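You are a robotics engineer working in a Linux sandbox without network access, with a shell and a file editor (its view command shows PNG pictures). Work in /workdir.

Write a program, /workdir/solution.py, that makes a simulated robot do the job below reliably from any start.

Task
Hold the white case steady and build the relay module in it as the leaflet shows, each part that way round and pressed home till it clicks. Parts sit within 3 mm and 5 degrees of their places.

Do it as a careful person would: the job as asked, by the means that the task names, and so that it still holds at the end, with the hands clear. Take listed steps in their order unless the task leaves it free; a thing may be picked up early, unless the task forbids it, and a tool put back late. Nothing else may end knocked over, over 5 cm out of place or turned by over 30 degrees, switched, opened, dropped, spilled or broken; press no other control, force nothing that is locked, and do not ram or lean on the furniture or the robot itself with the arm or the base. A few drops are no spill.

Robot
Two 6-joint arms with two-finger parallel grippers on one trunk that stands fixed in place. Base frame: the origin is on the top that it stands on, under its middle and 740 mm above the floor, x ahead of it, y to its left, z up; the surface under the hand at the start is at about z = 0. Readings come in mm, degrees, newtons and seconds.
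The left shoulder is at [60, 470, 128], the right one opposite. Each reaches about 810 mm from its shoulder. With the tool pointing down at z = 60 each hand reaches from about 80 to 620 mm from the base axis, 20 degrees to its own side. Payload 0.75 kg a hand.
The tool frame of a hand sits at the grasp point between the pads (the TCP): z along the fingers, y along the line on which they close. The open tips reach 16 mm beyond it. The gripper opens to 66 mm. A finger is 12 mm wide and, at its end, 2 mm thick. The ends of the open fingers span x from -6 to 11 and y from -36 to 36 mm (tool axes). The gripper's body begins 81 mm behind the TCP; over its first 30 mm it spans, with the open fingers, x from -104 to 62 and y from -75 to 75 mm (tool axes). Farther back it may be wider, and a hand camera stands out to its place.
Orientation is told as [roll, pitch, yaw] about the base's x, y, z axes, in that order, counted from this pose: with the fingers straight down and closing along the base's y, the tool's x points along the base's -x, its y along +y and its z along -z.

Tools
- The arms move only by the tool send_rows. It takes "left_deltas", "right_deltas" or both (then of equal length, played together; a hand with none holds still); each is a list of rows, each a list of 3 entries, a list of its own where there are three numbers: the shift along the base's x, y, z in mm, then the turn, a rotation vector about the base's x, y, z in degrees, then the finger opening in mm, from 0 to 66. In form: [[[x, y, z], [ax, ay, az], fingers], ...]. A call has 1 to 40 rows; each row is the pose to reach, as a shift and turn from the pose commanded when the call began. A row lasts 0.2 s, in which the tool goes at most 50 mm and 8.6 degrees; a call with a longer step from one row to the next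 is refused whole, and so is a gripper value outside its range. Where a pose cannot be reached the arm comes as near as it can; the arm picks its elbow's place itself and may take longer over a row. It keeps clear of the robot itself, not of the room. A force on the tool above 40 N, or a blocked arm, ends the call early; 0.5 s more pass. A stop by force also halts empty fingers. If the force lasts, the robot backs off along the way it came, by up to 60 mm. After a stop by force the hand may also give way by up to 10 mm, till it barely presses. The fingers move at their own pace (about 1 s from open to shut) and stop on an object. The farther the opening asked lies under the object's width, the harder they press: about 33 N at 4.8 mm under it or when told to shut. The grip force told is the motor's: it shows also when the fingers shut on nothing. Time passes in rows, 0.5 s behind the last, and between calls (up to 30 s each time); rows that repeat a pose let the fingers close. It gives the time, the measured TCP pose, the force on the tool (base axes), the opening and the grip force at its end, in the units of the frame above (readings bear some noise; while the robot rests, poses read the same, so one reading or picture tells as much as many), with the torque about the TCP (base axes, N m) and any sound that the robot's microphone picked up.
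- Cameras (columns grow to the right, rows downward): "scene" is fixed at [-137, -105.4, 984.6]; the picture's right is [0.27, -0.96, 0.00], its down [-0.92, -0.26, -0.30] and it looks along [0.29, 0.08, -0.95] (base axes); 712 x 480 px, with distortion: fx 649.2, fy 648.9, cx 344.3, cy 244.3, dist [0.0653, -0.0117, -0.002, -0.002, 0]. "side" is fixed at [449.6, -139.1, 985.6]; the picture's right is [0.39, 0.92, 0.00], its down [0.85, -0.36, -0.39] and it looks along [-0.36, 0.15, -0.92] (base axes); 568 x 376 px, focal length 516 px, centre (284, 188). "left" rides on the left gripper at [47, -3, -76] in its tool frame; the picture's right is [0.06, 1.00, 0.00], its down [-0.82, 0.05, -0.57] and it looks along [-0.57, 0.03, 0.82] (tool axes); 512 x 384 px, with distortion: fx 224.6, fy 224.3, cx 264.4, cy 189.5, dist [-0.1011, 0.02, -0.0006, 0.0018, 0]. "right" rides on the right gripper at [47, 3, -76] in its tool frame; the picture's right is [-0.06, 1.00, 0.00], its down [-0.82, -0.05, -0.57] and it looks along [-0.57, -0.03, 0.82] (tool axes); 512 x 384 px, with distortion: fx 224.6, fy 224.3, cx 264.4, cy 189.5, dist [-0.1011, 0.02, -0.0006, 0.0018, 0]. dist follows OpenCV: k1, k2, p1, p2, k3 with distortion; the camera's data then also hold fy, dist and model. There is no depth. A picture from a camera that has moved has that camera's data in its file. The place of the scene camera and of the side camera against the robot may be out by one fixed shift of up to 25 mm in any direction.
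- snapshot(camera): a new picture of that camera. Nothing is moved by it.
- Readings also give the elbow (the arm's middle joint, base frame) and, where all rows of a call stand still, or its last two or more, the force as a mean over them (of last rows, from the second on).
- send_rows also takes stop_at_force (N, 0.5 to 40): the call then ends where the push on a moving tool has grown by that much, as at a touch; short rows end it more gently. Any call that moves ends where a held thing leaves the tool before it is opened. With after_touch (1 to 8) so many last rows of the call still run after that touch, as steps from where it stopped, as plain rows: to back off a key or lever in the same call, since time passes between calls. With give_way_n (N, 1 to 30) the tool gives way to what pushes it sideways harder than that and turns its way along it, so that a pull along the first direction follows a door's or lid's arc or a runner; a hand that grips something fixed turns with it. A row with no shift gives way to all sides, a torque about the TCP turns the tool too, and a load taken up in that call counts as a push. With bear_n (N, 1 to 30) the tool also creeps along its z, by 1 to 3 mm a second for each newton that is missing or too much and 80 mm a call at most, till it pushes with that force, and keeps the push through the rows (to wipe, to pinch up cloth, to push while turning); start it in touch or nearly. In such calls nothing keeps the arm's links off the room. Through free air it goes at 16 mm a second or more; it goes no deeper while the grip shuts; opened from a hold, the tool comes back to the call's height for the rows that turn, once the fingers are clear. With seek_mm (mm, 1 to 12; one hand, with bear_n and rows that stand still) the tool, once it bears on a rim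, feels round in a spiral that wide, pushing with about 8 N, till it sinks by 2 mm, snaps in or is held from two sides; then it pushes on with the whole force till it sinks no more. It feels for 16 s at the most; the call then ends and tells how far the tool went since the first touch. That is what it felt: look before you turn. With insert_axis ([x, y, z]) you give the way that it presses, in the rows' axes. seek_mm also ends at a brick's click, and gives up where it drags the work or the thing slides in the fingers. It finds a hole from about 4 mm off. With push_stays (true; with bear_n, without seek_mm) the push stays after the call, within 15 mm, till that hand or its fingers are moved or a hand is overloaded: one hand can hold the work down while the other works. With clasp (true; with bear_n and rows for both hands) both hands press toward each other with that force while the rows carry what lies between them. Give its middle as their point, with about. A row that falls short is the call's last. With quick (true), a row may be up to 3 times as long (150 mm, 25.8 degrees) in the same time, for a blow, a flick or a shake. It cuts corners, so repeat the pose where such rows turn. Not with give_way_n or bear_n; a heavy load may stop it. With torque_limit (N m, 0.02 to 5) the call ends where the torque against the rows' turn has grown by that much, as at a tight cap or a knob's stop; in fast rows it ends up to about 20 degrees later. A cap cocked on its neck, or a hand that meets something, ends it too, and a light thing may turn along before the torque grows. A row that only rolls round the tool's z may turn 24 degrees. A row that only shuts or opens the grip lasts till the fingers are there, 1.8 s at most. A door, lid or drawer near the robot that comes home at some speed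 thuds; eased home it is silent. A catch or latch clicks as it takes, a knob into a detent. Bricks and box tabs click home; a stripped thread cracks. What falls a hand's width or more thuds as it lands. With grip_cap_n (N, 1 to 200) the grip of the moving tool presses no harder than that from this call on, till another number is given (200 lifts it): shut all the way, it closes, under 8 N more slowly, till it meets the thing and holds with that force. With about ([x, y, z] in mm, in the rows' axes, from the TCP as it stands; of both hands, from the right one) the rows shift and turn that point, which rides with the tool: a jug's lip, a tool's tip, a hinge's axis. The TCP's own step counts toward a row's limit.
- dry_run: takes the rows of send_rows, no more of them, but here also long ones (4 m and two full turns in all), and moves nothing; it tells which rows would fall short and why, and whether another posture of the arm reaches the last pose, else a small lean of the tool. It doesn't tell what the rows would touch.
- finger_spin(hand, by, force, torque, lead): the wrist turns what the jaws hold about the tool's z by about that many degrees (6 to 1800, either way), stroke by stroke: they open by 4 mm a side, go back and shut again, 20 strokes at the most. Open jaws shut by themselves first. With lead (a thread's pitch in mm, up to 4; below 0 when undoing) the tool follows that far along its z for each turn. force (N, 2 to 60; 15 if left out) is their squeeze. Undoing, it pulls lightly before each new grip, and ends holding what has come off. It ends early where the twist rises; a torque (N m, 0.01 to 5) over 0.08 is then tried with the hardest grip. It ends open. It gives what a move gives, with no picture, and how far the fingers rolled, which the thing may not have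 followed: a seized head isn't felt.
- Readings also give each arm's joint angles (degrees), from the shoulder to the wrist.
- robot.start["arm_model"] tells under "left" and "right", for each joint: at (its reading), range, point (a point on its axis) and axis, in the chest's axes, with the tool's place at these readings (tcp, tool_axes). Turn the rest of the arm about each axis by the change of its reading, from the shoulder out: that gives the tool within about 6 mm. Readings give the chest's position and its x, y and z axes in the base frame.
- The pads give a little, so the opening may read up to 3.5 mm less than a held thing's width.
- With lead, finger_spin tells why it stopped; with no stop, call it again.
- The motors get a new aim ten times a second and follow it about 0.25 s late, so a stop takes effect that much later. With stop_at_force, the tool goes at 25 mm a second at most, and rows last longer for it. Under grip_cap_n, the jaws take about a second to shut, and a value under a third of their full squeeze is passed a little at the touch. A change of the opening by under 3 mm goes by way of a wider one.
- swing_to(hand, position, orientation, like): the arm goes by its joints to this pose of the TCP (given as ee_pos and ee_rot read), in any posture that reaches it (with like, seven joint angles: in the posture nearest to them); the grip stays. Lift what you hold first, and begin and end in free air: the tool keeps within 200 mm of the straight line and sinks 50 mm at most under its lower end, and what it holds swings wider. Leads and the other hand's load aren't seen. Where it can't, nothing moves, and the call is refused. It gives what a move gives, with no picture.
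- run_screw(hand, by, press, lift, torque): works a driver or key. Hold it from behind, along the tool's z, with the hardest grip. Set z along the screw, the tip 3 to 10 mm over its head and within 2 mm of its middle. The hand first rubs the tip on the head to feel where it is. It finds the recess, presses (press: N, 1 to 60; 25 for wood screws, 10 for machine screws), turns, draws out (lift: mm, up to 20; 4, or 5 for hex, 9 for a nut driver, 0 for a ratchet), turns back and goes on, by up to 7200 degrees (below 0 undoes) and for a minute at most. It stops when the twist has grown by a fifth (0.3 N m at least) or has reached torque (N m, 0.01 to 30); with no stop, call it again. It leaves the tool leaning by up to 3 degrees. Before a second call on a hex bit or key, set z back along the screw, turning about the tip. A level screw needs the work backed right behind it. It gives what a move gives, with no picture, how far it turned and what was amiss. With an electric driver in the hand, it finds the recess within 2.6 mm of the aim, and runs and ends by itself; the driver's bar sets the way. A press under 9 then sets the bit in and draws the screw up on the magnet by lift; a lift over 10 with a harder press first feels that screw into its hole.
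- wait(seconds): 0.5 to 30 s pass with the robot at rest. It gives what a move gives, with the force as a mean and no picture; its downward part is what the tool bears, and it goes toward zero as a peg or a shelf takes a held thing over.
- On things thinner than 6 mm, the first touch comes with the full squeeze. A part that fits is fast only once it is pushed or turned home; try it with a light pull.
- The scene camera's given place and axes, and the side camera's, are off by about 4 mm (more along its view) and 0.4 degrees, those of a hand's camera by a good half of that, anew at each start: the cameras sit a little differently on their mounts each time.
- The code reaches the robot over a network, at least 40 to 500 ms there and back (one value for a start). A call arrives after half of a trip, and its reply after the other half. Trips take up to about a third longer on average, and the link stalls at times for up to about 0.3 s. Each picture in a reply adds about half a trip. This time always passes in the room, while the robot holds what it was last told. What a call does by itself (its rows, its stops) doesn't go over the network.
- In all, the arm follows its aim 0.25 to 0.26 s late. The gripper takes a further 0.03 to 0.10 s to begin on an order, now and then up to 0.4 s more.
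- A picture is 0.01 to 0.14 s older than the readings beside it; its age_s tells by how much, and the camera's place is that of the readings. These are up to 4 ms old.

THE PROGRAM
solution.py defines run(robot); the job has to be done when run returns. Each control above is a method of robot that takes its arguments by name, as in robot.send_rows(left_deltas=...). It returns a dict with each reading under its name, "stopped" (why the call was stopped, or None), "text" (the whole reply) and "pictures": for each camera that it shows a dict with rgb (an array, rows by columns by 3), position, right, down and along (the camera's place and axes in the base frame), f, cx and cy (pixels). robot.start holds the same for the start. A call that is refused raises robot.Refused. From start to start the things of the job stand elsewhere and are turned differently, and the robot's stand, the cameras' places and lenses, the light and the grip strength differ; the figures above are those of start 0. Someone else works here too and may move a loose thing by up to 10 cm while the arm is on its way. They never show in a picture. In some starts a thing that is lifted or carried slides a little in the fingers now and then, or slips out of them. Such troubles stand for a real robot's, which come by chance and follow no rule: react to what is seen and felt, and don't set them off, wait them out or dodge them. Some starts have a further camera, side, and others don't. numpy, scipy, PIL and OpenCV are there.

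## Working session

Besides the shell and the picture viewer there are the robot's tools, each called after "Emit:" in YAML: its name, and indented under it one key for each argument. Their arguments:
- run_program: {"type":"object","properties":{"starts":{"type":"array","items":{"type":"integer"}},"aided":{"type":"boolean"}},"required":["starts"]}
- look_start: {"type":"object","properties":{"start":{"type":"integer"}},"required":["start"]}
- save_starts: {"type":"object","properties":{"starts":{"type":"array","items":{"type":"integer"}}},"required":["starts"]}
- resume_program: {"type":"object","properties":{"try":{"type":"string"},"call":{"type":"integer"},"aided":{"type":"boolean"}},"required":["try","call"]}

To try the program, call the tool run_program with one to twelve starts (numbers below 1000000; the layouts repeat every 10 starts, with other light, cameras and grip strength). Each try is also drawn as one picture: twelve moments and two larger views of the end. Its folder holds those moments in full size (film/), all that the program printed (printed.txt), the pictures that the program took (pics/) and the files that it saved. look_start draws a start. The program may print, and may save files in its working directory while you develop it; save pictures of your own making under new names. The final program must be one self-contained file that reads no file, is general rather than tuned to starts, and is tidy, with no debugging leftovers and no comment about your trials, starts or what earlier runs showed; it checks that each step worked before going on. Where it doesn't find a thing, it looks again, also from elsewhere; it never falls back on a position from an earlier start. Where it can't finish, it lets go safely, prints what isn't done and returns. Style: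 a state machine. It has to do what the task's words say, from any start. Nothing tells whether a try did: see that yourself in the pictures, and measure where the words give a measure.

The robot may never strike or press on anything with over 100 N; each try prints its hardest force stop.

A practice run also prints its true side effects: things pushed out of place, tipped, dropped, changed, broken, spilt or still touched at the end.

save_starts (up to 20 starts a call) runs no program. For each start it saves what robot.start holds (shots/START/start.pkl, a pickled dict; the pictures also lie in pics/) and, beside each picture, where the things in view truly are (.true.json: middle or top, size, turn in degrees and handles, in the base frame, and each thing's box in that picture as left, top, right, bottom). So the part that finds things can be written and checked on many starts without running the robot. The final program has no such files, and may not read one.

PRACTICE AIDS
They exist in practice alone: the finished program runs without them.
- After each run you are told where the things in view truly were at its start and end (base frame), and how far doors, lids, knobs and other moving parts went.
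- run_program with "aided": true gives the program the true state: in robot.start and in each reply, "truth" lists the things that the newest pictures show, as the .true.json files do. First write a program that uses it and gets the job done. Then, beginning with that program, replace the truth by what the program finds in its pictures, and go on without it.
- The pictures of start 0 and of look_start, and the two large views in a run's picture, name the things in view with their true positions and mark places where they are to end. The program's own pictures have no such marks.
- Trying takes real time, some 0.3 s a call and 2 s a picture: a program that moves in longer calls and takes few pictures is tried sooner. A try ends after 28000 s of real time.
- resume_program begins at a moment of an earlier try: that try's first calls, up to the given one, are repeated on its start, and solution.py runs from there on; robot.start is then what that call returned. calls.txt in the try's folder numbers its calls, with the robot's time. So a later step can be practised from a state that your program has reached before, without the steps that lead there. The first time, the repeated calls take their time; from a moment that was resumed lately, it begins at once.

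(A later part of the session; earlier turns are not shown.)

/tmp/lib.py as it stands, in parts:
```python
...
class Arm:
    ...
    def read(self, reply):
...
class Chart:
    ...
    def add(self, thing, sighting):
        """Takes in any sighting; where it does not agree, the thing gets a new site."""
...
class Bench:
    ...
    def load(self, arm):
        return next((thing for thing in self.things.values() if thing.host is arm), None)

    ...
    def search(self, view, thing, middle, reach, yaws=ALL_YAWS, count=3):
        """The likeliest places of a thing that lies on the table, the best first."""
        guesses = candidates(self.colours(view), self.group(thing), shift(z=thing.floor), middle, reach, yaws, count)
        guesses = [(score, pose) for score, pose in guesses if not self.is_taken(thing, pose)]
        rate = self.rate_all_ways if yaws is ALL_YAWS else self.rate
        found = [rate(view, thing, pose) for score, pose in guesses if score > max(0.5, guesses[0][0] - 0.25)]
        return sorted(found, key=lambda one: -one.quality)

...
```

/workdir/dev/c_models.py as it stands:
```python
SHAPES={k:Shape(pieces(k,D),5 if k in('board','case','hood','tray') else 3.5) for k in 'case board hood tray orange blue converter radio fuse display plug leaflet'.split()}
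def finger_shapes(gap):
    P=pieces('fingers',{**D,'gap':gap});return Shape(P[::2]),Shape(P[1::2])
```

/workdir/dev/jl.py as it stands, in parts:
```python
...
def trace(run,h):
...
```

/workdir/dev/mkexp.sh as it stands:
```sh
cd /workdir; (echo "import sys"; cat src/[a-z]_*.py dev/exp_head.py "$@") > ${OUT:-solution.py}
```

View /workdir/v/a.png

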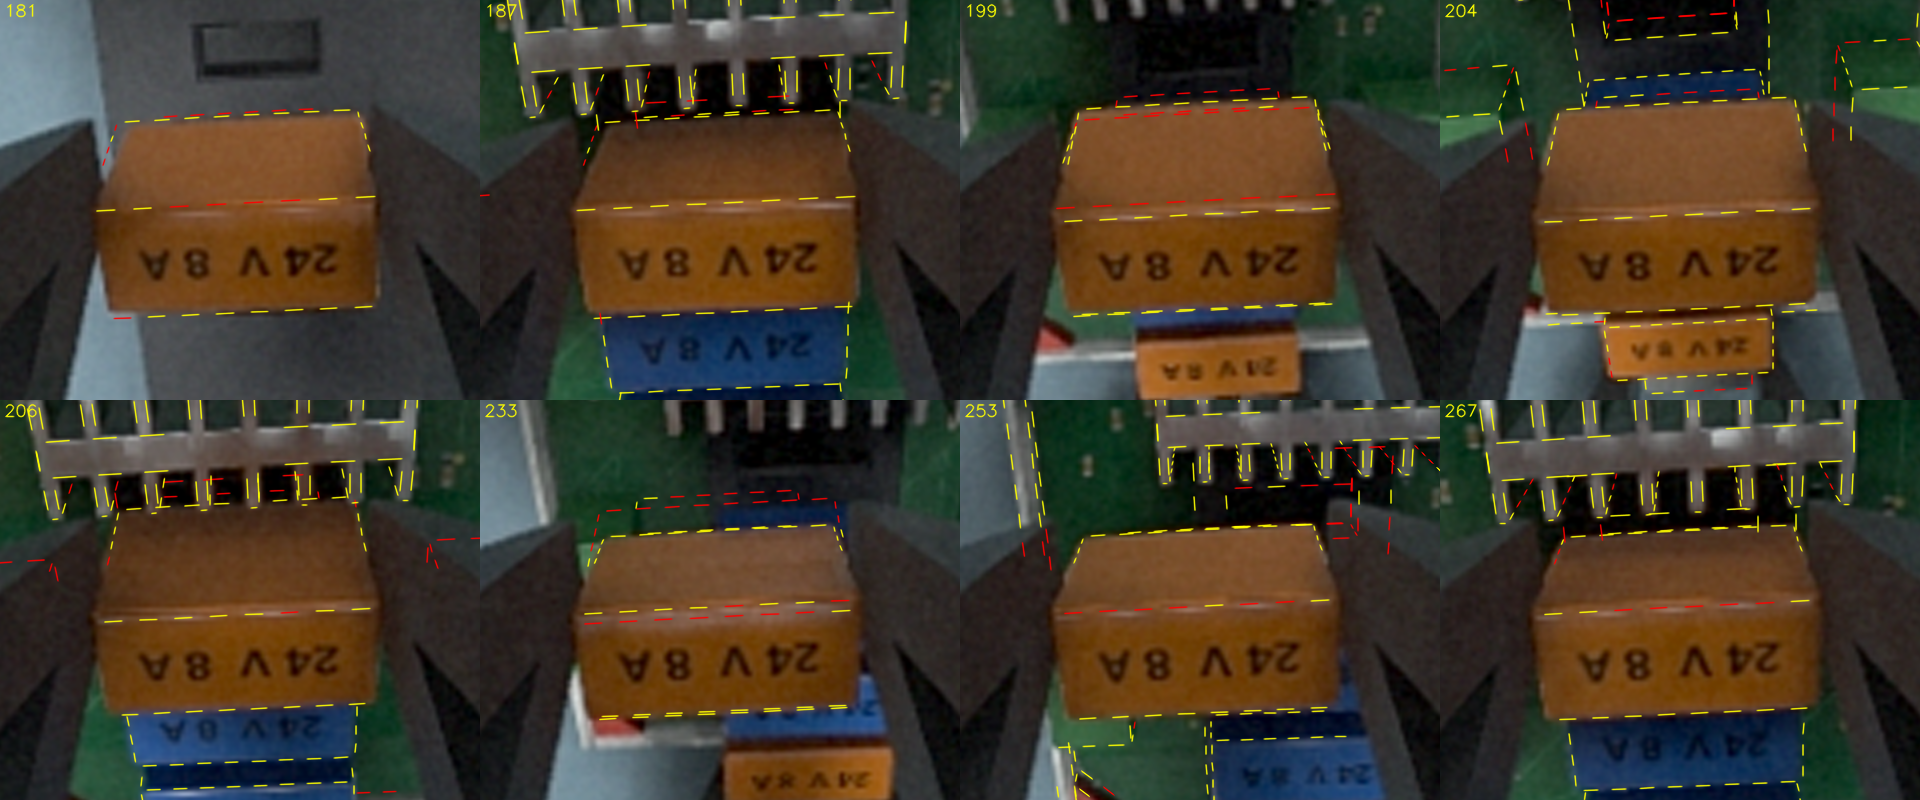

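```bash
cd /workdir; cat src/c_models.py; sed -n 95,201p src/d_view.py
```

```text
# ----------------------------------------------------------------------------
# The models. A thing's x is along the case, away from the red corner; its y
# points to the back; its z is up from its underside.
# ----------------------------------------------------------------------------

SIDES = (-1, 1)


def slab(half_x, half_y, z0, z1, colour):
    return box(-half_x, half_x, -half_y, half_y, z0, z1, colour)


def pocketed(x0, x1, half_y, z0, z1, floor, pockets, colour):
    """A block with pockets, each given by its middle's x, its half width and its half length."""
    pieces = []
    for x, width, length in pockets:
        pieces += [box(x0, x - width, -half_y, half_y, z0, z1, colour),
                   box(x - width, x + width, -length, length, 0.1, floor, colour)]
        pieces += [box(x - width, x + width, side * length, side * half_y, z0, z1, colour) for side in SIDES]
        x0 = x + width
    return pieces + [box(x0, x1, -half_y, half_y, z0, z1, colour)]


def case_pieces():
    pieces = [slab(77, 42.5, 0, 2.5, 'white'), slab(70.2, 2.8, 2.5, 7.4, 'white'),
              prism([(-77, 42.5), (-77, 31.6), (-66.1, 42.5)], 2.5, 14, 'key')]
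    for side in SIDES:
        pieces += [box(-80, 80, side * 42.5, side * 46, 0, 14, 'white'),
                   box(side * 77, side * 80, -42.5, 42.5, 0, 14, 'white'),
                   box(side * 80, side * 102, -12, 12, 0, 14, 'white'), dot(side * 91, 0, 2.9, 14, 'hole'),
                   box(-77.4, 77.4, side * 37.2, side * 42.5, 2.5, 7.4, 'white')]
    return pieces


def board_pieces():
    pieces = [prism([(-76.5, -42.5), (76.5, -42.5), (76.5, 42.5), (-64.5, 42.5), (-76.5, 30.5)], 0, 1.6, 'pcb')]
    pieces += pocketed(-72.2, -1.7, 16, 1.6, 10.2, 1.7, [(x, 4.5, 10.8) for x in (-63, -46, -29, -12)], 'socket')
    pieces += pocketed(16.4, 71, 18, 1.6, 10.2, 1.7, [(27, 5.5, 13), (46, 2.6, 14.1), (63, 3.4, 8.1)], 'socket')
    pieces += [box(3.85, 7.95, -20, 20, 1.6, 31.7, 'fins')]
    pieces += [box(-1.05, 12.85, y - 0.6, y + 0.6, 1.6, 31.7, 'fins') for y in np.linspace(-19.4, 19.4, 8)]
    for x, side in itertools.product((-36, 36), SIDES):
        back, mouth = side * 34, side * 42.5
        pieces += [box(x - 12.9, x + 12.9, side * 28.6, back, 1.6, 20.5, 'header')]
        pieces += [box(x - 12.9, x + 12.9, back, mouth, *heights, 'header') for heights in ((1.6, 11.4), (18, 20.5))]
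        pieces += [box(x + way * 10.2, x + way * 12.9, back, mouth, 11.4, 18, 'header') for way in SIDES]
    return pieces


def hood_pieces():
    return (pocketed(-76.3, 76.3, 27.8, 0, 48, 40, [(36.1, 16.4, 9.7)], 'hood')
            + [patch(-71.8, -55.9, -27.7, 27.7, 48, 'band')]
            + [patch(-46, -10, y - 0.95, y + 0.95, 48, 'ink') for y in range(0, 24, 4)])


def module_pieces(body, foot, colour):
    """A part that stands on a black foot."""
    return [slab(body[0], body[1], 7, body[2], colour), slab(*foot, 0, 7, 'black')]


def plug_pieces():
    poles = np.linspace(-7.7, 7.7, 4)
    return ([box(-11, 11, -12.9, 4.8, 0, 12.8, 'plug'), box(-9.6, 9.6, 4.8, 12.9, 3, 9.8, 'plug')]
            + [dot(x, -6.3, 1.9, 12.8, 'screw') for x in poles]
            + [box(x - 1.6, x + 1.6, -12.95, -12.9, 3.5, 8, 'hole') for x in poles])


def finger_shapes(gap):
    """Both fingers' blades, and their roots, in the tool's frame."""
    tip = [(8.4, 0, 15.8), (-1.8, 0, 16.2), (-1.8, 0.9, 16.2), (8.4, 0.9, 15.8)]
    heel = [(21, 4, -52), (-25.4, 6.3, -52), (-15, 31.6, -52), (21.6, 31.6, -52)]
    root = [(-25, -50), (18, -40), (27, -48), (29, -60), (20, -80), (-25, -80)]
    inner, outer = ([(x, y, z) for x, z in root] for y in (6, 45))
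    return [Shape([loft(*(np.add(rings, [0, gap / 2, 0]) * [1, side, 1]), 'finger') for side in SIDES])
            for rings in ([tip, heel], [inner, outer])]


SHEET = np.array([(-210, -96, 0), (210, -96, 0), (210, 45, 265), (-210, 45, 265)])
SHAPES = {
    'case': Shape(case_pieces()),
    'board': Shape(board_pieces()),
    'hood': Shape(hood_pieces()),
    'tray': Shape([slab(100, 55, 0, 12, 'tray')]),
    'leaflet': Shape([loft(SHEET, SHEET + [0, 2, 0], 'white')], 3.5),
    'orange': Shape(module_pieces((6.25, 14.4, 31.5), (4.1, 10.4), 'orange'), 3.5),
    'blue': Shape(module_pieces((6.25, 14.4, 31.5), (4.1, 10.4), 'blue'), 3.5),
    'fuse': Shape(module_pieces((6, 11, 27.5), (3.2, 7.6), 'yellow'), 3.5),
    'converter': Shape(module_pieces((7.9, 15.9, 28.5), (5.5, 13), 'silver')
                       + [patch(-6, 6, -14, 14, 28.5, 'label')], 3.5),
    'radio': Shape(module_pieces((5.9, 15.8, 31.5), (2.2, 13.5), 'red')
                   + [patch(-5.6, 5.6, -14.9, 4.8, 31.5, 'label'), dot(0, 10.3, 3, 32, 'gold')], 3.5),
    'display': Shape(module_pieces((25.4, 18.7, 19), (16, 9.5), 'black') + [patch(-21, 21, -3, 15, 19, 'screen')]
                     + [dot(x, -10.8, 3.5, 19.5, 'label') for x in (-14, 0, 14)], 3.5),
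    'plug': Shape(plug_pieces(), 3.5),
}
        towards = view.project(seen + 0.1 * self.across @ pose[:3, :3].T) - self.pixels
        self.normals *= np.sign((towards * self.normals).sum(axis=1))[:, None]
        offsets, taps = np.arange(-reach - 2, reach + 3), np.linspace(-0.75, 0.75, 5)
        grid = (self.pixels[:, None, None] + self.normals[:, None, None] * offsets[:, None, None]
                + span[:, None, None] * taps[:, None])
        profile = view.sample(grid).mean(axis=2)
        rise = profile[:, 2:] - profile[:, :-2]
        relative = rise / ((profile[:, 2:] + profile[:, :-2]) / 2 + 25)
        brightness = self.contrast.mean(axis=1)
        hue = self.contrast - brightness[:, None]
        sure = np.where(self.same, 0.0, np.clip(np.abs(brightness) / 0.5, 0, 1))
        light = relative.mean(axis=2) * np.where(brightness < 0, -1, 1)[:, None]
        wrong_way = np.where(self.same, 0.7, 0.6 - 1.1 * sure)[:, None]
        tint = (relative * unit(hue)[:, None]).sum(axis=2)
        tinted = np.clip(np.linalg.norm(hue, axis=1) / 0.3, 0, 1)[:, None]
        response = (np.where(light > 0, light, -light * wrong_way) * (1 - 0.6 * tinted * (1 - sure[:, None]))
                    + 1.5 * tinted * tint)
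        peak = (response[:, 1:-1] > response[:, :-2]) & (response[:, 1:-1] >= response[:, 2:])
        strength = np.clip((response[:, 1:-1] - 0.02) / 0.12, 0, 1) * view.inside(grid[:, 2:-2, 2], 1)
        rival = cv2.dilate(response.astype(np.float32), np.ones((1, 9), np.uint8))[:, 1:-1]
        self.peaks = strength * peak * np.clip(response[:, 1:-1] / np.maximum(rival, 1e-6), 0, 1)
        steepest = summit(np.linalg.norm(rise, axis=2), 1.5)
        self.spots = offsets[2:-2] + np.where(np.abs(steepest) < 1.3, steepest, summit(response))
        self.reach = reach

    def offsets(self, view, pose):
        return ((view.project(apply(pose, self.points)) - self.pixels) * self.normals).sum(axis=1)

    def slopes(self, view, pose, pivot):
        """Change of each offset with a twist of the group about a frame of its own."""
        base = self.offsets(view, pose)
        nudged = [pose @ pivot @ from_twist(0.01 * axis) @ inverse(pivot) for axis in np.eye(6)]
        return base, np.stack([self.offsets(view, p) - base for p in nudged], axis=1) / 0.01

    def match(self, offsets, blur):
        """For each length, the residual to the edges found near it, and a weight."""
        gaps = self.spots - offsets[:, None]
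        odds = self.peaks * np.exp(-0.5 * (gaps / blur) ** 2)
        total = odds.sum(axis=1)
        return (odds * gaps).sum(axis=1) / (total + 1e-9), total / (total + 0.25)


def summit(values, limit=0.5):
    """Sub-sample place of the top of a parabola through each three neighbours."""
    curve = 2 * values[:, 1:-1] - values[:, :-2] - values[:, 2:]
    place = 0.5 * (values[:, 2:] - values[:, :-2]) / np.maximum(curve, 1e-6)
    return np.where(curve > 0, np.clip(place, -limit, limit), limit)


@dataclass
class Fit:
    pose: np.ndarray           # in the camera's frame
    support: float = 0.0       # how much of the model's edges the picture shows
    count: int = 0             # lengths of edge in sight
    seen: np.ndarray = None    # in the base frame
    quality: float = 0.0       # by edges and colours together
    in_sight: float = 0.0      # the share of its colours that nothing hides
    lead: float = 0.0          # in quality, over the other ways round


def fit(view, group, guess, doubt, others=(), pivot=None, up=None, reach=10):
    """Refines the pose of a rigid group of bodies in the camera's frame.

    doubt: how far off the guess may be (mm and degrees, in the pivot's axes).
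    """
    pivot = shift(*group[0][0].middle) if pivot is None else pivot
    up = guess[:3, 2] if up is None else up
    doubt, twist = np.array(doubt, float), np.zeros(6)

    def posed(values):
        return guess @ pivot @ from_twist(values) @ inverse(pivot)

    rounds = ((reach, (2.5, 1.8, 1.4)), (5, (1.4, 1.1, 0.9)), (3, (0.9, 0.8, 0.8)))
    for number, (span, blurs) in enumerate(rounds):
        if number < 2:
            edges = Edges(view, group, posed(twist), others, up)
            if len(edges.points) < 8:
                return Fit(guess)
            worth = edges.worth
        edges.measure(view, posed(twist), span)
        if number == 0 and reach > 4:
            twist = best_start(edges, edges.slopes(view, guess, pivot)[1], doubt, worth)
        for blur in blurs:
            offsets, slopes = edges.slopes(view, posed(twist), pivot)
            residual, weight = edges.match(offsets, blur)
            weighted = slopes.T * (weight * worth)
            information = weighted @ slopes + np.diag(doubt ** -2.0)
            twist = twist + np.linalg.solve(information, weighted @ residual - twist / doubt ** 2)
    _, weight = edges.match(edges.offsets(view, posed(twist)), 0.8)
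    return Fit(posed(twist), float(weight @ worth / worth.sum() / 0.8), len(worth))


def best_start(edges, slopes, doubt, worth):
    """The twist that lays most edges on the picture's, by sampling ever nearer the best ones."""
    random = np.random.default_rng(0)
    rows = np.arange(len(worth))[:, None]
    field = np.pad(edges.peaks, ((0, 0), (1, 1))).astype(np.float32)
    best, scale = np.zeros((1, 6)), 1.0
    for count, width in ((2500, 1.6), (900, 1.3), (500, 1.0)):
        trials = np.r_[best, best[random.integers(len(best), size=count)]
                       + random.normal(size=(count, 6)) * doubt * scale]
        soft = np.minimum(cv2.GaussianBlur(field, (9, 1), width) * 2.5 * width, 1) * worth[:, None]
        soft[:, [0, -1]] = 0
        columns = np.clip(np.rint(slopes @ trials.T).astype(int) + edges.reach + 1, 0, field.shape[1] - 1)
        score = soft[rows, columns].sum(axis=0) / worth.sum() - 0.004 * ((trials / doubt) ** 2).sum(axis=1)
        best, scale = trials[np.argsort(-score)[:12]], scale * 0.35
    return best[0]
```

```bash
cd /workdir; sed -n 1,95p src/d_view.py; cat src/b_solid.py
```

```text
# ----------------------------------------------------------------------------
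# Seeing: fitting a model's edges to a picture gives its pose in the camera.
# ----------------------------------------------------------------------------


class View:
    """One picture with its lens. All model poses in it are in the camera's frame."""

    def __init__(self, picture):
        self.rgb = np.asarray(picture['rgb'], np.float32)
        self.smooth = cv2.GaussianBlur(self.rgb, (0, 0), 0.7)
        self.size = np.array(self.rgb.shape[1::-1])
        self.focal = np.array([picture['f'], picture.get('fy', picture['f'])])
        self.centre = np.array([picture['cx'], picture['cy']])
        self.dist = np.array(picture.get('dist', np.zeros(5)), float)
        axes = np.array([picture['right'], picture['down'], picture['along']], float).T
        self.given = shift(*picture['position'])
        self.given[:3, :3] = Rotation.from_matrix(axes).as_matrix()
        self.eye, self.fingers, self.colours = None, [], None

    @property
    def pose(self):
        return self.eye.pose() if self.eye else self.given

    def project(self, points):
        depth = np.maximum(points[..., 2], 1.0)
        x, y = points[..., 0] / depth, points[..., 1] / depth
        k1, k2, p1, p2, k3 = self.dist[:5]
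        r2 = np.minimum(x * x + y * y, 4.0)
        gain = 1 + r2 * (k1 + r2 * (k2 + r2 * k3))
        u = x * gain + 2 * p1 * x * y + p2 * (r2 + 2 * x * x)
        v = y * gain + 2 * p2 * x * y + p1 * (r2 + 2 * y * y)
        return np.stack([u, v], axis=-1) * self.focal + self.centre

    def inside(self, pixels, margin=2):
        return ((pixels > margin) & (pixels < self.size - 1 - margin)).all(axis=-1)

    def sample(self, pixels):
        flat = pixels.reshape(len(pixels), -1, 2).astype(np.float32)
        found = cv2.remap(self.smooth, flat[..., 0], flat[..., 1], cv2.INTER_LINEAR,
                          borderMode=cv2.BORDER_REPLICATE)
        return found.reshape(*pixels.shape[:-1], 3)


def crowding(middles, spans):
    """How many of the lengths lie on top of each one in the picture, itself included."""
    ways, apart = unit(spans), middles - middles[:, None]
    along = np.abs((apart * ways[:, None]).sum(axis=2))
    across = np.abs(apart[..., 0] * ways[:, 1:] - apart[..., 1] * ways[:, :1])
    overlap = np.clip(1 - along / np.linalg.norm(spans, axis=1), 0, 1)
    return (overlap * np.exp(-0.5 * (across / 1.5) ** 2) * (np.abs(ways @ ways.T) > 0.97)).sum(axis=1)


class Edges:
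    """The lengths of edge that a group of bodies should show, and the contrast across each."""

    def __init__(self, view, group, pose, others, up):
        bodies = [(shape, pose @ place) for shape, place in group] + list(others)
        points = np.concatenate([apply(place, shape.points) for shape, place in group])
        halves = np.concatenate([shape.halves @ place[:3, :3].T for shape, place in group])
        seen, half = apply(pose, points), halves @ pose[:3, :3].T
        span = view.project(seen + half) - view.project(seen - half)
        keep = np.flatnonzero(view.inside(view.project(seen), 4) & (seen[:, 2] > 20)
                              & (np.linalg.norm(span, axis=1) > 1.5))
        distance = np.linalg.norm(seen[keep], axis=1)
        keep = keep[cast(bodies + view.fingers, np.zeros(3), unit(seen[keep]))[0] > distance - 0.6]
        rays, across = unit(seen[keep]), unit(np.cross(seen[keep], half[keep]))
        rays = np.r_[rays + across * 1.3 / view.focal[0], rays - across * 1.3 / view.focal[0]]
        depth, colour, normal = cast(bodies + view.fingers, np.zeros(3), rays)
        level = np.where(normal.any(axis=1), np.abs(normal @ up), 1.0)
        shade = np.log(PALETTE[colour] * (SIDE_SHADE + (1 - SIDE_SHADE) * level)[:, None] + 15)
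        n = len(keep)
        contrast = shade[:n] - shade[n:]
        same = colour[:n] == colour[n:]
        height = (rays * normal).sum(axis=1) * np.minimum(depth, 1e4)
        flat = same & ((normal[:n] * normal[n:]).sum(axis=1) > 0.9) & (np.abs(height[:n] - height[n:]) < 2)
        own = NAMES.index('finger') in group[0][0].colours
        at_finger = (colour[:n] == NAMES.index('finger')) | (colour[n:] == NAMES.index('finger'))
        good = ~flat & (~same if own else ~at_finger)
        keep = keep[good]
        self.points, self.halves = points[keep], halves[keep]
        self.across = across[good] @ pose[:3, :3]
        shiny = colour == NAMES.index('silver')
        self.contrast, self.same = contrast[good], (same | shiny[:n] | shiny[n:])[good]
        self.worth = (np.clip(np.linalg.norm(span[keep], axis=1) / 8, 0.3, 1) * np.where(self.same, 0.5, 1)
                      / crowding(view.project(seen[keep]), span[keep]))
        self.pixels = self.normals = self.peaks = self.spots = self.reach = None

    def measure(self, view, pose, reach):
        """Samples the picture across each length: how much each offset looks like that edge."""
        seen, half = apply(pose, self.points), self.halves @ pose[:3, :3].T
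        self.pixels = view.project(seen)
        span = (view.project(seen + half) - view.project(seen - half)) / 2
        self.normals = unit(span)[:, ::-1] * [1, -1]
        towards = view.project(seen + 0.1 * self.across @ pose[:3, :3].T) - self.pixels
# ----------------------------------------------------------------------------
# Solid models: convex pieces with a colour each, which rays can be cast at.
# ----------------------------------------------------------------------------

COLOURS = {
    'table': (122, 154, 178), 'white': (228, 228, 226), 'key': (222, 70, 56),
    'pcb': (44, 106, 62), 'header': (74, 160, 80), 'socket': (60, 58, 62),
    'hole': (30, 30, 32), 'fins': (215, 215, 220), 'hood': (184, 186, 192),
    'band': (44, 96, 186), 'ink': (55, 55, 58), 'tray': (62, 61, 66),
    'orange': (226, 122, 38), 'blue': (44, 86, 180), 'silver': (175, 176, 182),
    'red': (170, 40, 36), 'yellow': (216, 184, 40), 'label': (225, 225, 228),
    'gold': (200, 160, 70), 'black': (48, 47, 52), 'screen': (150, 178, 145),
    'plug': (74, 165, 84), 'screw': (150, 150, 150), 'finger': (30, 31, 33),
}
NAMES = list(COLOURS)
PALETTE = np.array([COLOURS[name] for name in NAMES], np.float32)
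SIDE_SHADE = 0.62
MAX_PLANES = 12


def prism(outline, z0, z1, colour):
    """A convex, counter-clockwise outline raised from z0 to z1."""
    outline = np.array(outline, float)
    after = np.roll(outline, -1, axis=0)
    normals = (after - outline)[:, ::-1] * [1, -1]
    normals /= np.linalg.norm(normals, axis=1, keepdims=True)
    planes = [[0, 0, 1, z1], [0, 0, -1, -z0]]
    planes += [[n[0], n[1], 0, n @ p] for n, p in zip(normals, outline)]
    edges = [[[*p, z1], [*q, z1]] for p, q in zip(outline, after)]
    if z1 - z0 > 0.5:
        edges += [[[*p, z0], [*q, z0]] for p, q in zip(outline, after)]
        edges += [[[*p, z0], [*p, z1]] for p in outline]
    return np.array(planes, float), np.array(edges, float), colour


def box(x0, x1, y0, y1, z0, z1, colour):
    (x0, x1), (y0, y1) = sorted((x0, x1)), sorted((y0, y1))
    return prism([(x0, y0), (x1, y0), (x1, y1), (x0, y1)], z0, z1, colour)


def patch(x0, x1, y0, y1, z, colour):
    return box(x0, x1, y0, y1, z, z + 0.05, colour)


def dot(x, y, radius, z, colour):
    angles = np.radians(np.arange(8) * 45 + 22.5)
    return prism(np.c_[x + radius * np.cos(angles), y + radius * np.sin(angles)], z, z + 0.05, colour)


def loft(first, second, colour):
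    """The convex body between two rings of as many corners."""
    first, second = np.array(first, float), np.array(second, float)
    planes = np.unique((ConvexHull(np.r_[first, second]).equations * [1, 1, 1, -1]).round(5), axis=0)
    edges = np.stack([np.r_[first, second, first],
                      np.r_[np.roll(first, 1, axis=0), np.roll(second, 1, axis=0), second]], axis=1)
    return planes, edges, colour


class Shape:
    """Convex pieces, with their edges cut into short lengths."""

    def __init__(self, pieces, spacing=5.0):
        self.planes = np.zeros((len(pieces), MAX_PLANES, 4), np.float32)
        self.planes[:, :, 3] = 1
        for k, (planes, _, _) in enumerate(pieces):
            self.planes[k, :len(planes)] = planes
        self.colours = np.array([NAMES.index(colour) for _, _, colour in pieces])
        edges = np.concatenate([edges for _, edges, _ in pieces])
        spans = edges[:, 1] - edges[:, 0]
        counts = np.maximum(1, np.round(np.linalg.norm(spans, axis=1) / spacing)).astype(int)
        edge_of = np.repeat(np.arange(len(counts)), counts)
        along = np.concatenate([(np.arange(n) + 0.5) / n for n in counts])
        self.points = edges[edge_of, 0] + spans[edge_of] * along[:, None]
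        self.halves = (spans / counts[:, None] / 2)[edge_of]
        self.low, self.high = edges.min(axis=(0, 1)), edges.max(axis=(0, 1))
        self.middle = (self.low + self.high) / 2


def cast(bodies, origin, rays):
    """First hits of rays on (shape, pose) pairs: depth, colour number and normal."""
    depth = np.full(len(rays), np.inf, np.float32)
    colour = np.full(len(rays), NAMES.index('table'))
    normal = np.zeros((len(rays), 3), np.float32)
    for shape, pose in bodies:
        start = apply(inverse(pose), origin).astype(np.float32)
        local = (rays @ pose[:3, :3]).astype(np.float32) + np.float32(1e-9)
        low, high = (shape.low - 0.1 - start) / local, (shape.high + 0.1 - start) / local
        near = np.flatnonzero(np.minimum(low, high).max(axis=1) < np.maximum(low, high).min(axis=1))
        if not len(near):
            continue
        planes = shape.planes.transpose(1, 0, 2)
        slope = planes[:, :, :3] @ local[near].T + np.float32(1e-12)
        reach = (planes[:, :, 3] - planes[:, :, :3] @ start)[:, :, None] / slope
        entries = np.where(slope < 0, reach, -np.inf)
        enter, leave = entries.max(axis=0), np.where(slope > 0, reach, np.inf).min(axis=0)
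        enter = np.where((enter < leave) & (enter > 0), enter, np.inf)
        piece, index = enter.argmin(axis=0), np.arange(len(near))
        closer = enter[piece, index] < depth[near]
        piece, index = piece[closer], index[closer]
        face = entries[:, piece, index].argmax(axis=0)
        depth[near[index]] = enter[piece, index]
        colour[near[index]] = shape.colours[piece]
        normal[near[index]] = shape.planes[piece, face, :3] @ pose[:3, :3].T
    return depth, colour, normal
```

```bash
cd /workdir; grep -v "^   " runs/046_start71/trace.txt | cut -c1-190 | awk '/CK 7[0-9] |CK 8[0-9] /{p=1} /CK 3[3-9][0-9] /{p=0} p' | head -130
```

```text
CK 85 (85) RECOVER orange relay 1 247s
CK 91 (91) CHOOSE orange relay 1 252s
  plan 6 take 12 orange relay 1 y180p-30 hold 8 y0p-54 x (-89.3, 0)
CK 91 (91) HOLD orange relay 1 252s
CK 105 (105) PICK orange relay 1 271s
CK 114 (114) ALIGN orange relay 1 292s
  offset 118 12.1 [1.  0.2 0. ] [-0.1 -0.3  0.1] F [-0.2  0.   2.4] case [109.4  18.4   0.5] -93.1 [ 0.1 -0.1  0.1]
  offset 122 9.7 [-1.2 -0.4  0. ] [-0.1  0.1  0.1] F [ 1.6  8.  -0.4] case [109.4  18.2  -0.2] -92.9 [ 0.5 -1.4  0. ]
  offset 124 7.1 [ 1.4 -0.   0. ] [-0.  -5.6  0. ] F [0.3 7.1 0.8] case [109.4  18.   -0.2] -92.9 [ 0.5 -2.  -0.5]
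  offset 128 10.4 [-0.   0.1  0. ] [ 0.1  0.  -0. ] F [ 2.4 11.1 -2.2] case [109.3  18.2  -0.6] -92.8 [ 0.1 -0.6 -0.6]
  offset 132 8.7 [-0.4  0.6  0. ] [-0.1  0.1 -0.3] F [-0.9 -8.2  0.7] case [109.4  18.   -0.2] -92.9 [-0.7 -0.7 -0.9]
CK 132 (132) PRESS orange relay 1 327s
  offset 132 8.7 [-0.4  0.6  0. ] [-0.1  0.1 -0.3] F [-0.9 -8.2  0.7] case [109.4  18.   -0.2] -92.9 [-0.7 -0.7 -0.9]
  ! 134 ["right hand out of reach, approached as far as the arm can: row 4 (row 4: the arm would meet the robot's body; short by 5.0 mm and 1.0 degrees)"]
PRESS: the right arm was held up: out of reach
CK 134 (134) RECOVER orange relay 1 333s
  offset 136 3.6 [0.  0.2 0. ] [-0.1  0.   0. ] F [-0.3 -5.5 10.3] case [109.4  18.   -0.2] -92.9 [ 0.8 -0.4  0. ]
  offset 136 3.6 [0.  0.2 0. ] [-0.1  0.   0. ] F [-0.3 -5.5 10.3] case [109.4  18.   -0.2] -92.9 [ 0.8 -0.4  0. ]
CK 148 (148) CHOOSE orange relay 1 361s
CK 148 (148) SET_DOWN orange relay 1 361s
CK 156 (156) CHOOSE orange relay 1 371s
  plan 5 take 14 orange relay 1 y180p-24 hold 6 y180p28 x (-89.3, 0)
CK 156 (156) HOLD orange relay 1 371s
CK 165 (165) PICK orange relay 1 381s
CK 177 (177) ALIGN orange relay 1 403s
  offset 181 13.0 [-0.4 -1.   0. ] [-0.2 -0.2 -0.2] F [0.9 1.3 3.8] case [109.8  18.5   0.3] -92.7 [0.  0.5 4.7]
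  offset 185 7.9 [ 0.4 -0.7  0. ] [-0.4  0.2  0.2] F [-0.6  4.9  1.7] case [109.6  17.9  -0.4] -92.7 [-1.   0.2  5.7]
  offset 189 8.5 [ 0.4 -0.2  0. ] [0.2 0.  0.1] F [ 1.1  3.  -1.5] case [109.6  18.1  -0.3] -92.8 [-1.9  0.3  5.7]
CK 189 (189) PRESS orange relay 1 427s
  offset 189 8.5 [ 0.4 -0.2  0. ] [0.2 0.  0.1] F [ 1.1  3.  -1.5] case [109.6  18.1  -0.3] -92.8 [-1.9  0.3  5.7]
  offset 191 2.8 [ 0.2 -0.3  0. ] [-0.1  0.3 -0.1] F [ 0.6  0.1 12.7] case [109.6  18.1  -0.3] -92.8 [-0.4 -0.2  5.9]
  ! 192 ['heard: snap']
CK 192 (192) RELEASE orange relay 1 433s
CK 196 (196) CHOOSE orange relay 1 440s
  plan 4 take 11 blue relay 1 y180p-24 hold 6 y180p28 x (-89.3, 0)
CK 196 (196) RELAY blue relay 1 441s
CK 220 (220) CHOOSE blue relay 1 472s
  plan 11 take 12 blue relay 1 y180p-24 hold 15 y180p28 x (-89.3, 0)
CK 220 (220) HOLD blue relay 1 472s
CK 230 (230) PICK blue relay 1 483s
CK 241 (241) ALIGN blue relay 1 501s
  offset 245 13.8 [-1.1 -1.1  0. ] [-0.2  0.4 -0. ] F [0.8 1.4 3.6] case [109.6  14.1   1.2] -92.6 [-0.1 -1.9 -4.6]
  offset 249 9.5 [-1.2  2.3  0. ] [ 0.1  0.1 -0.5] F [-0.4 -8.8 -0.6] case [109.4  14.1   1.3] -92.5 [ 0.1 -1.8 -4. ]
  offset 253 9.3 [-0.8 -0.1  0. ] [-0.1  0.  -0.1] F [ 0.9 -2.8 -4. ] case [109.7  13.9   0.9] -92.6 [ 1.  -0.8 -3.5]
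  offset 255 7.5 [-0.2 -0.4  0. ] [-0.2  0.2 -0.1] F [-0.2  2.4 -0.1] case [109.6  13.7   1.4] -92.6 [-0.2 -1.6 -3.7]
CK 255 (255) PRESS blue relay 1 526s
  offset 255 7.5 [-0.2 -0.4  0. ] [-0.2  0.2 -0.1] F [-0.2  2.4 -0.1] case [109.6  13.7   1.4] -92.6 [-0.2 -1.6 -3.7]
  offset 257 2.8 [-0.9  0.5  0. ] [ 0.2  0.2 -0.4] F [ 0.1  0.9 12.9] case [109.6  13.7   1.4] -92.6 [ 0.8 -1.7 -8.4]
  ! 258 ["right hand out of reach, approached as far as the arm can: row 1 (row 1: the arm would meet the robot's body; short by 3.0 mm and 0.0 degrees)"]
PRESS: the right arm was held up: out of reach
CK 258 (258) RECOVER blue relay 1 533s
  offset 259 2.1 [-0.9  0.5  0. ] [ 0.2  0.3 -0.4] F [ 0.1  3.7 12.1] case [109.6  13.7   1.4] -92.6 [ 0.2 -1.9 -7.8]
  offset 259 2.1 [-0.9  0.5  0. ] [ 0.2  0.3 -0.4] F [ 0.1  3.7 12.1] case [109.6  13.7   1.4] -92.6 [ 0.2 -1.9 -7.8]
CK 270 (270) CHOOSE blue relay 1 570s
  plan 10 take 13 blue relay 1 y-180p-24 hold 15 y180p22 x (-89.3, 0)
CK 270 (270) HOLD blue relay 1 570s
CK 279 (279) PICK blue relay 1 589s
CK 279 (279) ALIGN blue relay 1 589s
  offset 283 12.4 [-0.1  0.4  0. ] [ 0.1  0.4 -0.1] F [0.2 1.4 3.8] case [109.3  11.9   0.1] -92.8 [-1.1  3.8  0.1]
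  offset 287 8.2 [0.1 0.7 0. ] [ 0.1 -0.2 -0.5] F [ 0.5  5.3 -2.7] case [109.3  11.1  -0.3] -92.7 [-1.3  3.6  1.2]
CK 287 (287) PRESS blue relay 1 616s
  offset 287 8.2 [0.1 0.7 0. ] [ 0.1 -0.2 -0.5] F [ 0.5  5.3 -2.7] case [109.3  11.1  -0.3] -92.7 [-1.3  3.6  1.2]
  ! 289 ['right hand out of reach, approached as far as the arm can: row 3 (row 3: the arm would meet the other arm; short by 4.0 mm and 0.0 degrees)']
PRESS: the right arm was held up: out of reach
CK 289 (289) RECOVER blue relay 1 624s
  offset 290 3.7 [-0.3 -0.2  0. ] [-0.5  0.5 -0.3] F [ 0.8 -1.4  9.2] case [109.3  11.1  -0.3] -92.7 [-1.5  4.5  3.3]
  offset 290 3.7 [-0.3 -0.2  0. ] [-0.5  0.5 -0.3] F [ 0.8 -1.4  9.2] case [109.3  11.1  -0.3] -92.7 [-1.5  4.5  3.3]
CK 301 (301) CHOOSE blue relay 1 658s
  plan 2 take 5 blue relay 1 y-180p-24 hold 8 y0p-54 x (-89.3, 0)
CK 301 (301) HOLD blue relay 1 658s
CK 313 (313) PICK blue relay 1 676s
CK 313 (313) ALIGN blue relay 1 676s
  offset 317 13.1 [ 0.6 -1.4  0. ] [ 0.1  0.1 -0.1] F [-0.4  0.   2.9] case [110.    8.6  -0.1] -92.4 [ 1.  -3.1  0.5]
  offset 321 6.9 [1.3 0.3 0. ] [-0.2 -0.3 -0.2] F [ 0.4 10.6 -2.1] case [110.1   8.7  -0.4] -92.4 [ 0.2 -1.3  0.1]
  offset 324 8.2 [ 0.4 -0.3  0. ] [-0.2  0.  -0.1] F [ 0.4 -2.4 -0.5] case [110.    8.8  -0.2] -92.5 [ 0.4 -2.2 -0.2]
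CK 324 (324) PRESS blue relay 1 699s
  offset 324 8.2 [ 0.4 -0.3  0. ] [-0.2  0.  -0.1] F [ 0.4 -2.4 -0.5] case [110.    8.8  -0.2] -92.5 [ 0.4 -2.2 -0.2]
  offset 326 4.3 [-1.3  0.3  0. ] [ 0.2  0.6 -0.2] F [ 0.1 -2.1 10.1] case [110.    8.8  -0.2] -92.5 [ 0.3 -2.1 -1.1]
  ! 327 ["right hand out of reach, approached as far as the arm can: row 3 (row 3: the arm would meet the robot's body; short by 0.0 mm and 0.0 degrees)", 'the right tool went since the firs
CK 327 (327) RELEASE blue relay 1 708s
```

```bash
cd /workdir/dev; OUT=/tmp/lib.py sh mkexp.sh; cat > hp_make.py <<'E'
"""collects the held-part pictures of runs into /tmp/hp.pkl"""
import glob,re,pickle,sys
out=[]
for d in sorted(glob.glob('/workdir/runs/04[036]*')):
    s,l=pickle.load(open(d+'/log.pkl','rb'));N=pickle.load(open(d+'/notes.pkl','rb'))
    cks=[(int(m[1]),m[2],m[3]) for m in re.finditer(r'^CK (\d+) \(\d+\) (\w+) (.*) \d+s',open(d+'/trace.txt').read(),re.M)]
    for k,(n,st,name) in enumerate(cks):
        if st!='PRESS' or cks[k-1][1]!='ALIGN':continue
        end=cks[k+1][0];first=cks[k-1][0]
        fresh=cks[k-2][0]<first
        seek=[re.search(r'first touch: \[(.*?)\]',r['text']) for a,b,r in l[n:end]];seek=[eval(m[1]) for m in seek if m]
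        pics=[];seen=set()
        for x in N:
            if x['held'] and first-1<=x['call']<n and x['call'] not in seen:
                seen.add(x['call']);c=x['call'];hand=l[c][1]['camera']
                rep=next(r for a,b,r in l[c::-1] if hand+'_opening' in r)
                pics.append(dict(call=c,pic=l[c][2]['pictures'][hand],guess=x['guess'],pose=x['pose'],mount=x['mount'],gap=rep[hand+'_opening'],support=x['support'],kind=x['kind'],cam=x['cam']))
        if pics:out.append(dict(run=d[-11:],ck=n,name=name,kind=pics[0]['kind'],fresh=fresh,seek=seek,ok=cks[k+1][1]=='RELEASE',pics=[pics[0],pics[1],pics[-1]] if len(pics)>2 else pics))
pickle.dump(out,open('/tmp/hp.pkl','wb'));print(len(out))
E
timeout 500 python hp_make.py; ls -la /tmp/hp.pkl; sed -n 1,90p ../src/a_geom.py | grep -n "PAD\|def " ; grep -n "^PAD" ../src/*.py
```

```text
406
-rw-r--r-- 1 agent agent 311615671 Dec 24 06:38 /tmp/hp.pkl
25:def shift(x=0.0, y=0.0, z=0.0):
31:def turn(x=0.0, y=0.0, z=0.0):
37:def inverse(pose):
44:def apply(pose, points):
48:def from_twist(twist):
53:def to_twist(pose):
57:def step_between(start, end):
63:def stepped(pose, step):
67:def yaw_of(pose):
71:def wrapped(angle):
75:def upright(x, y, z, yaw):
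79:def above(pose, height):
83:def norm(vector):
87:def unit(vectors):
../src/e_kin.py:11:PAD = shift(3, 0, 10)
```

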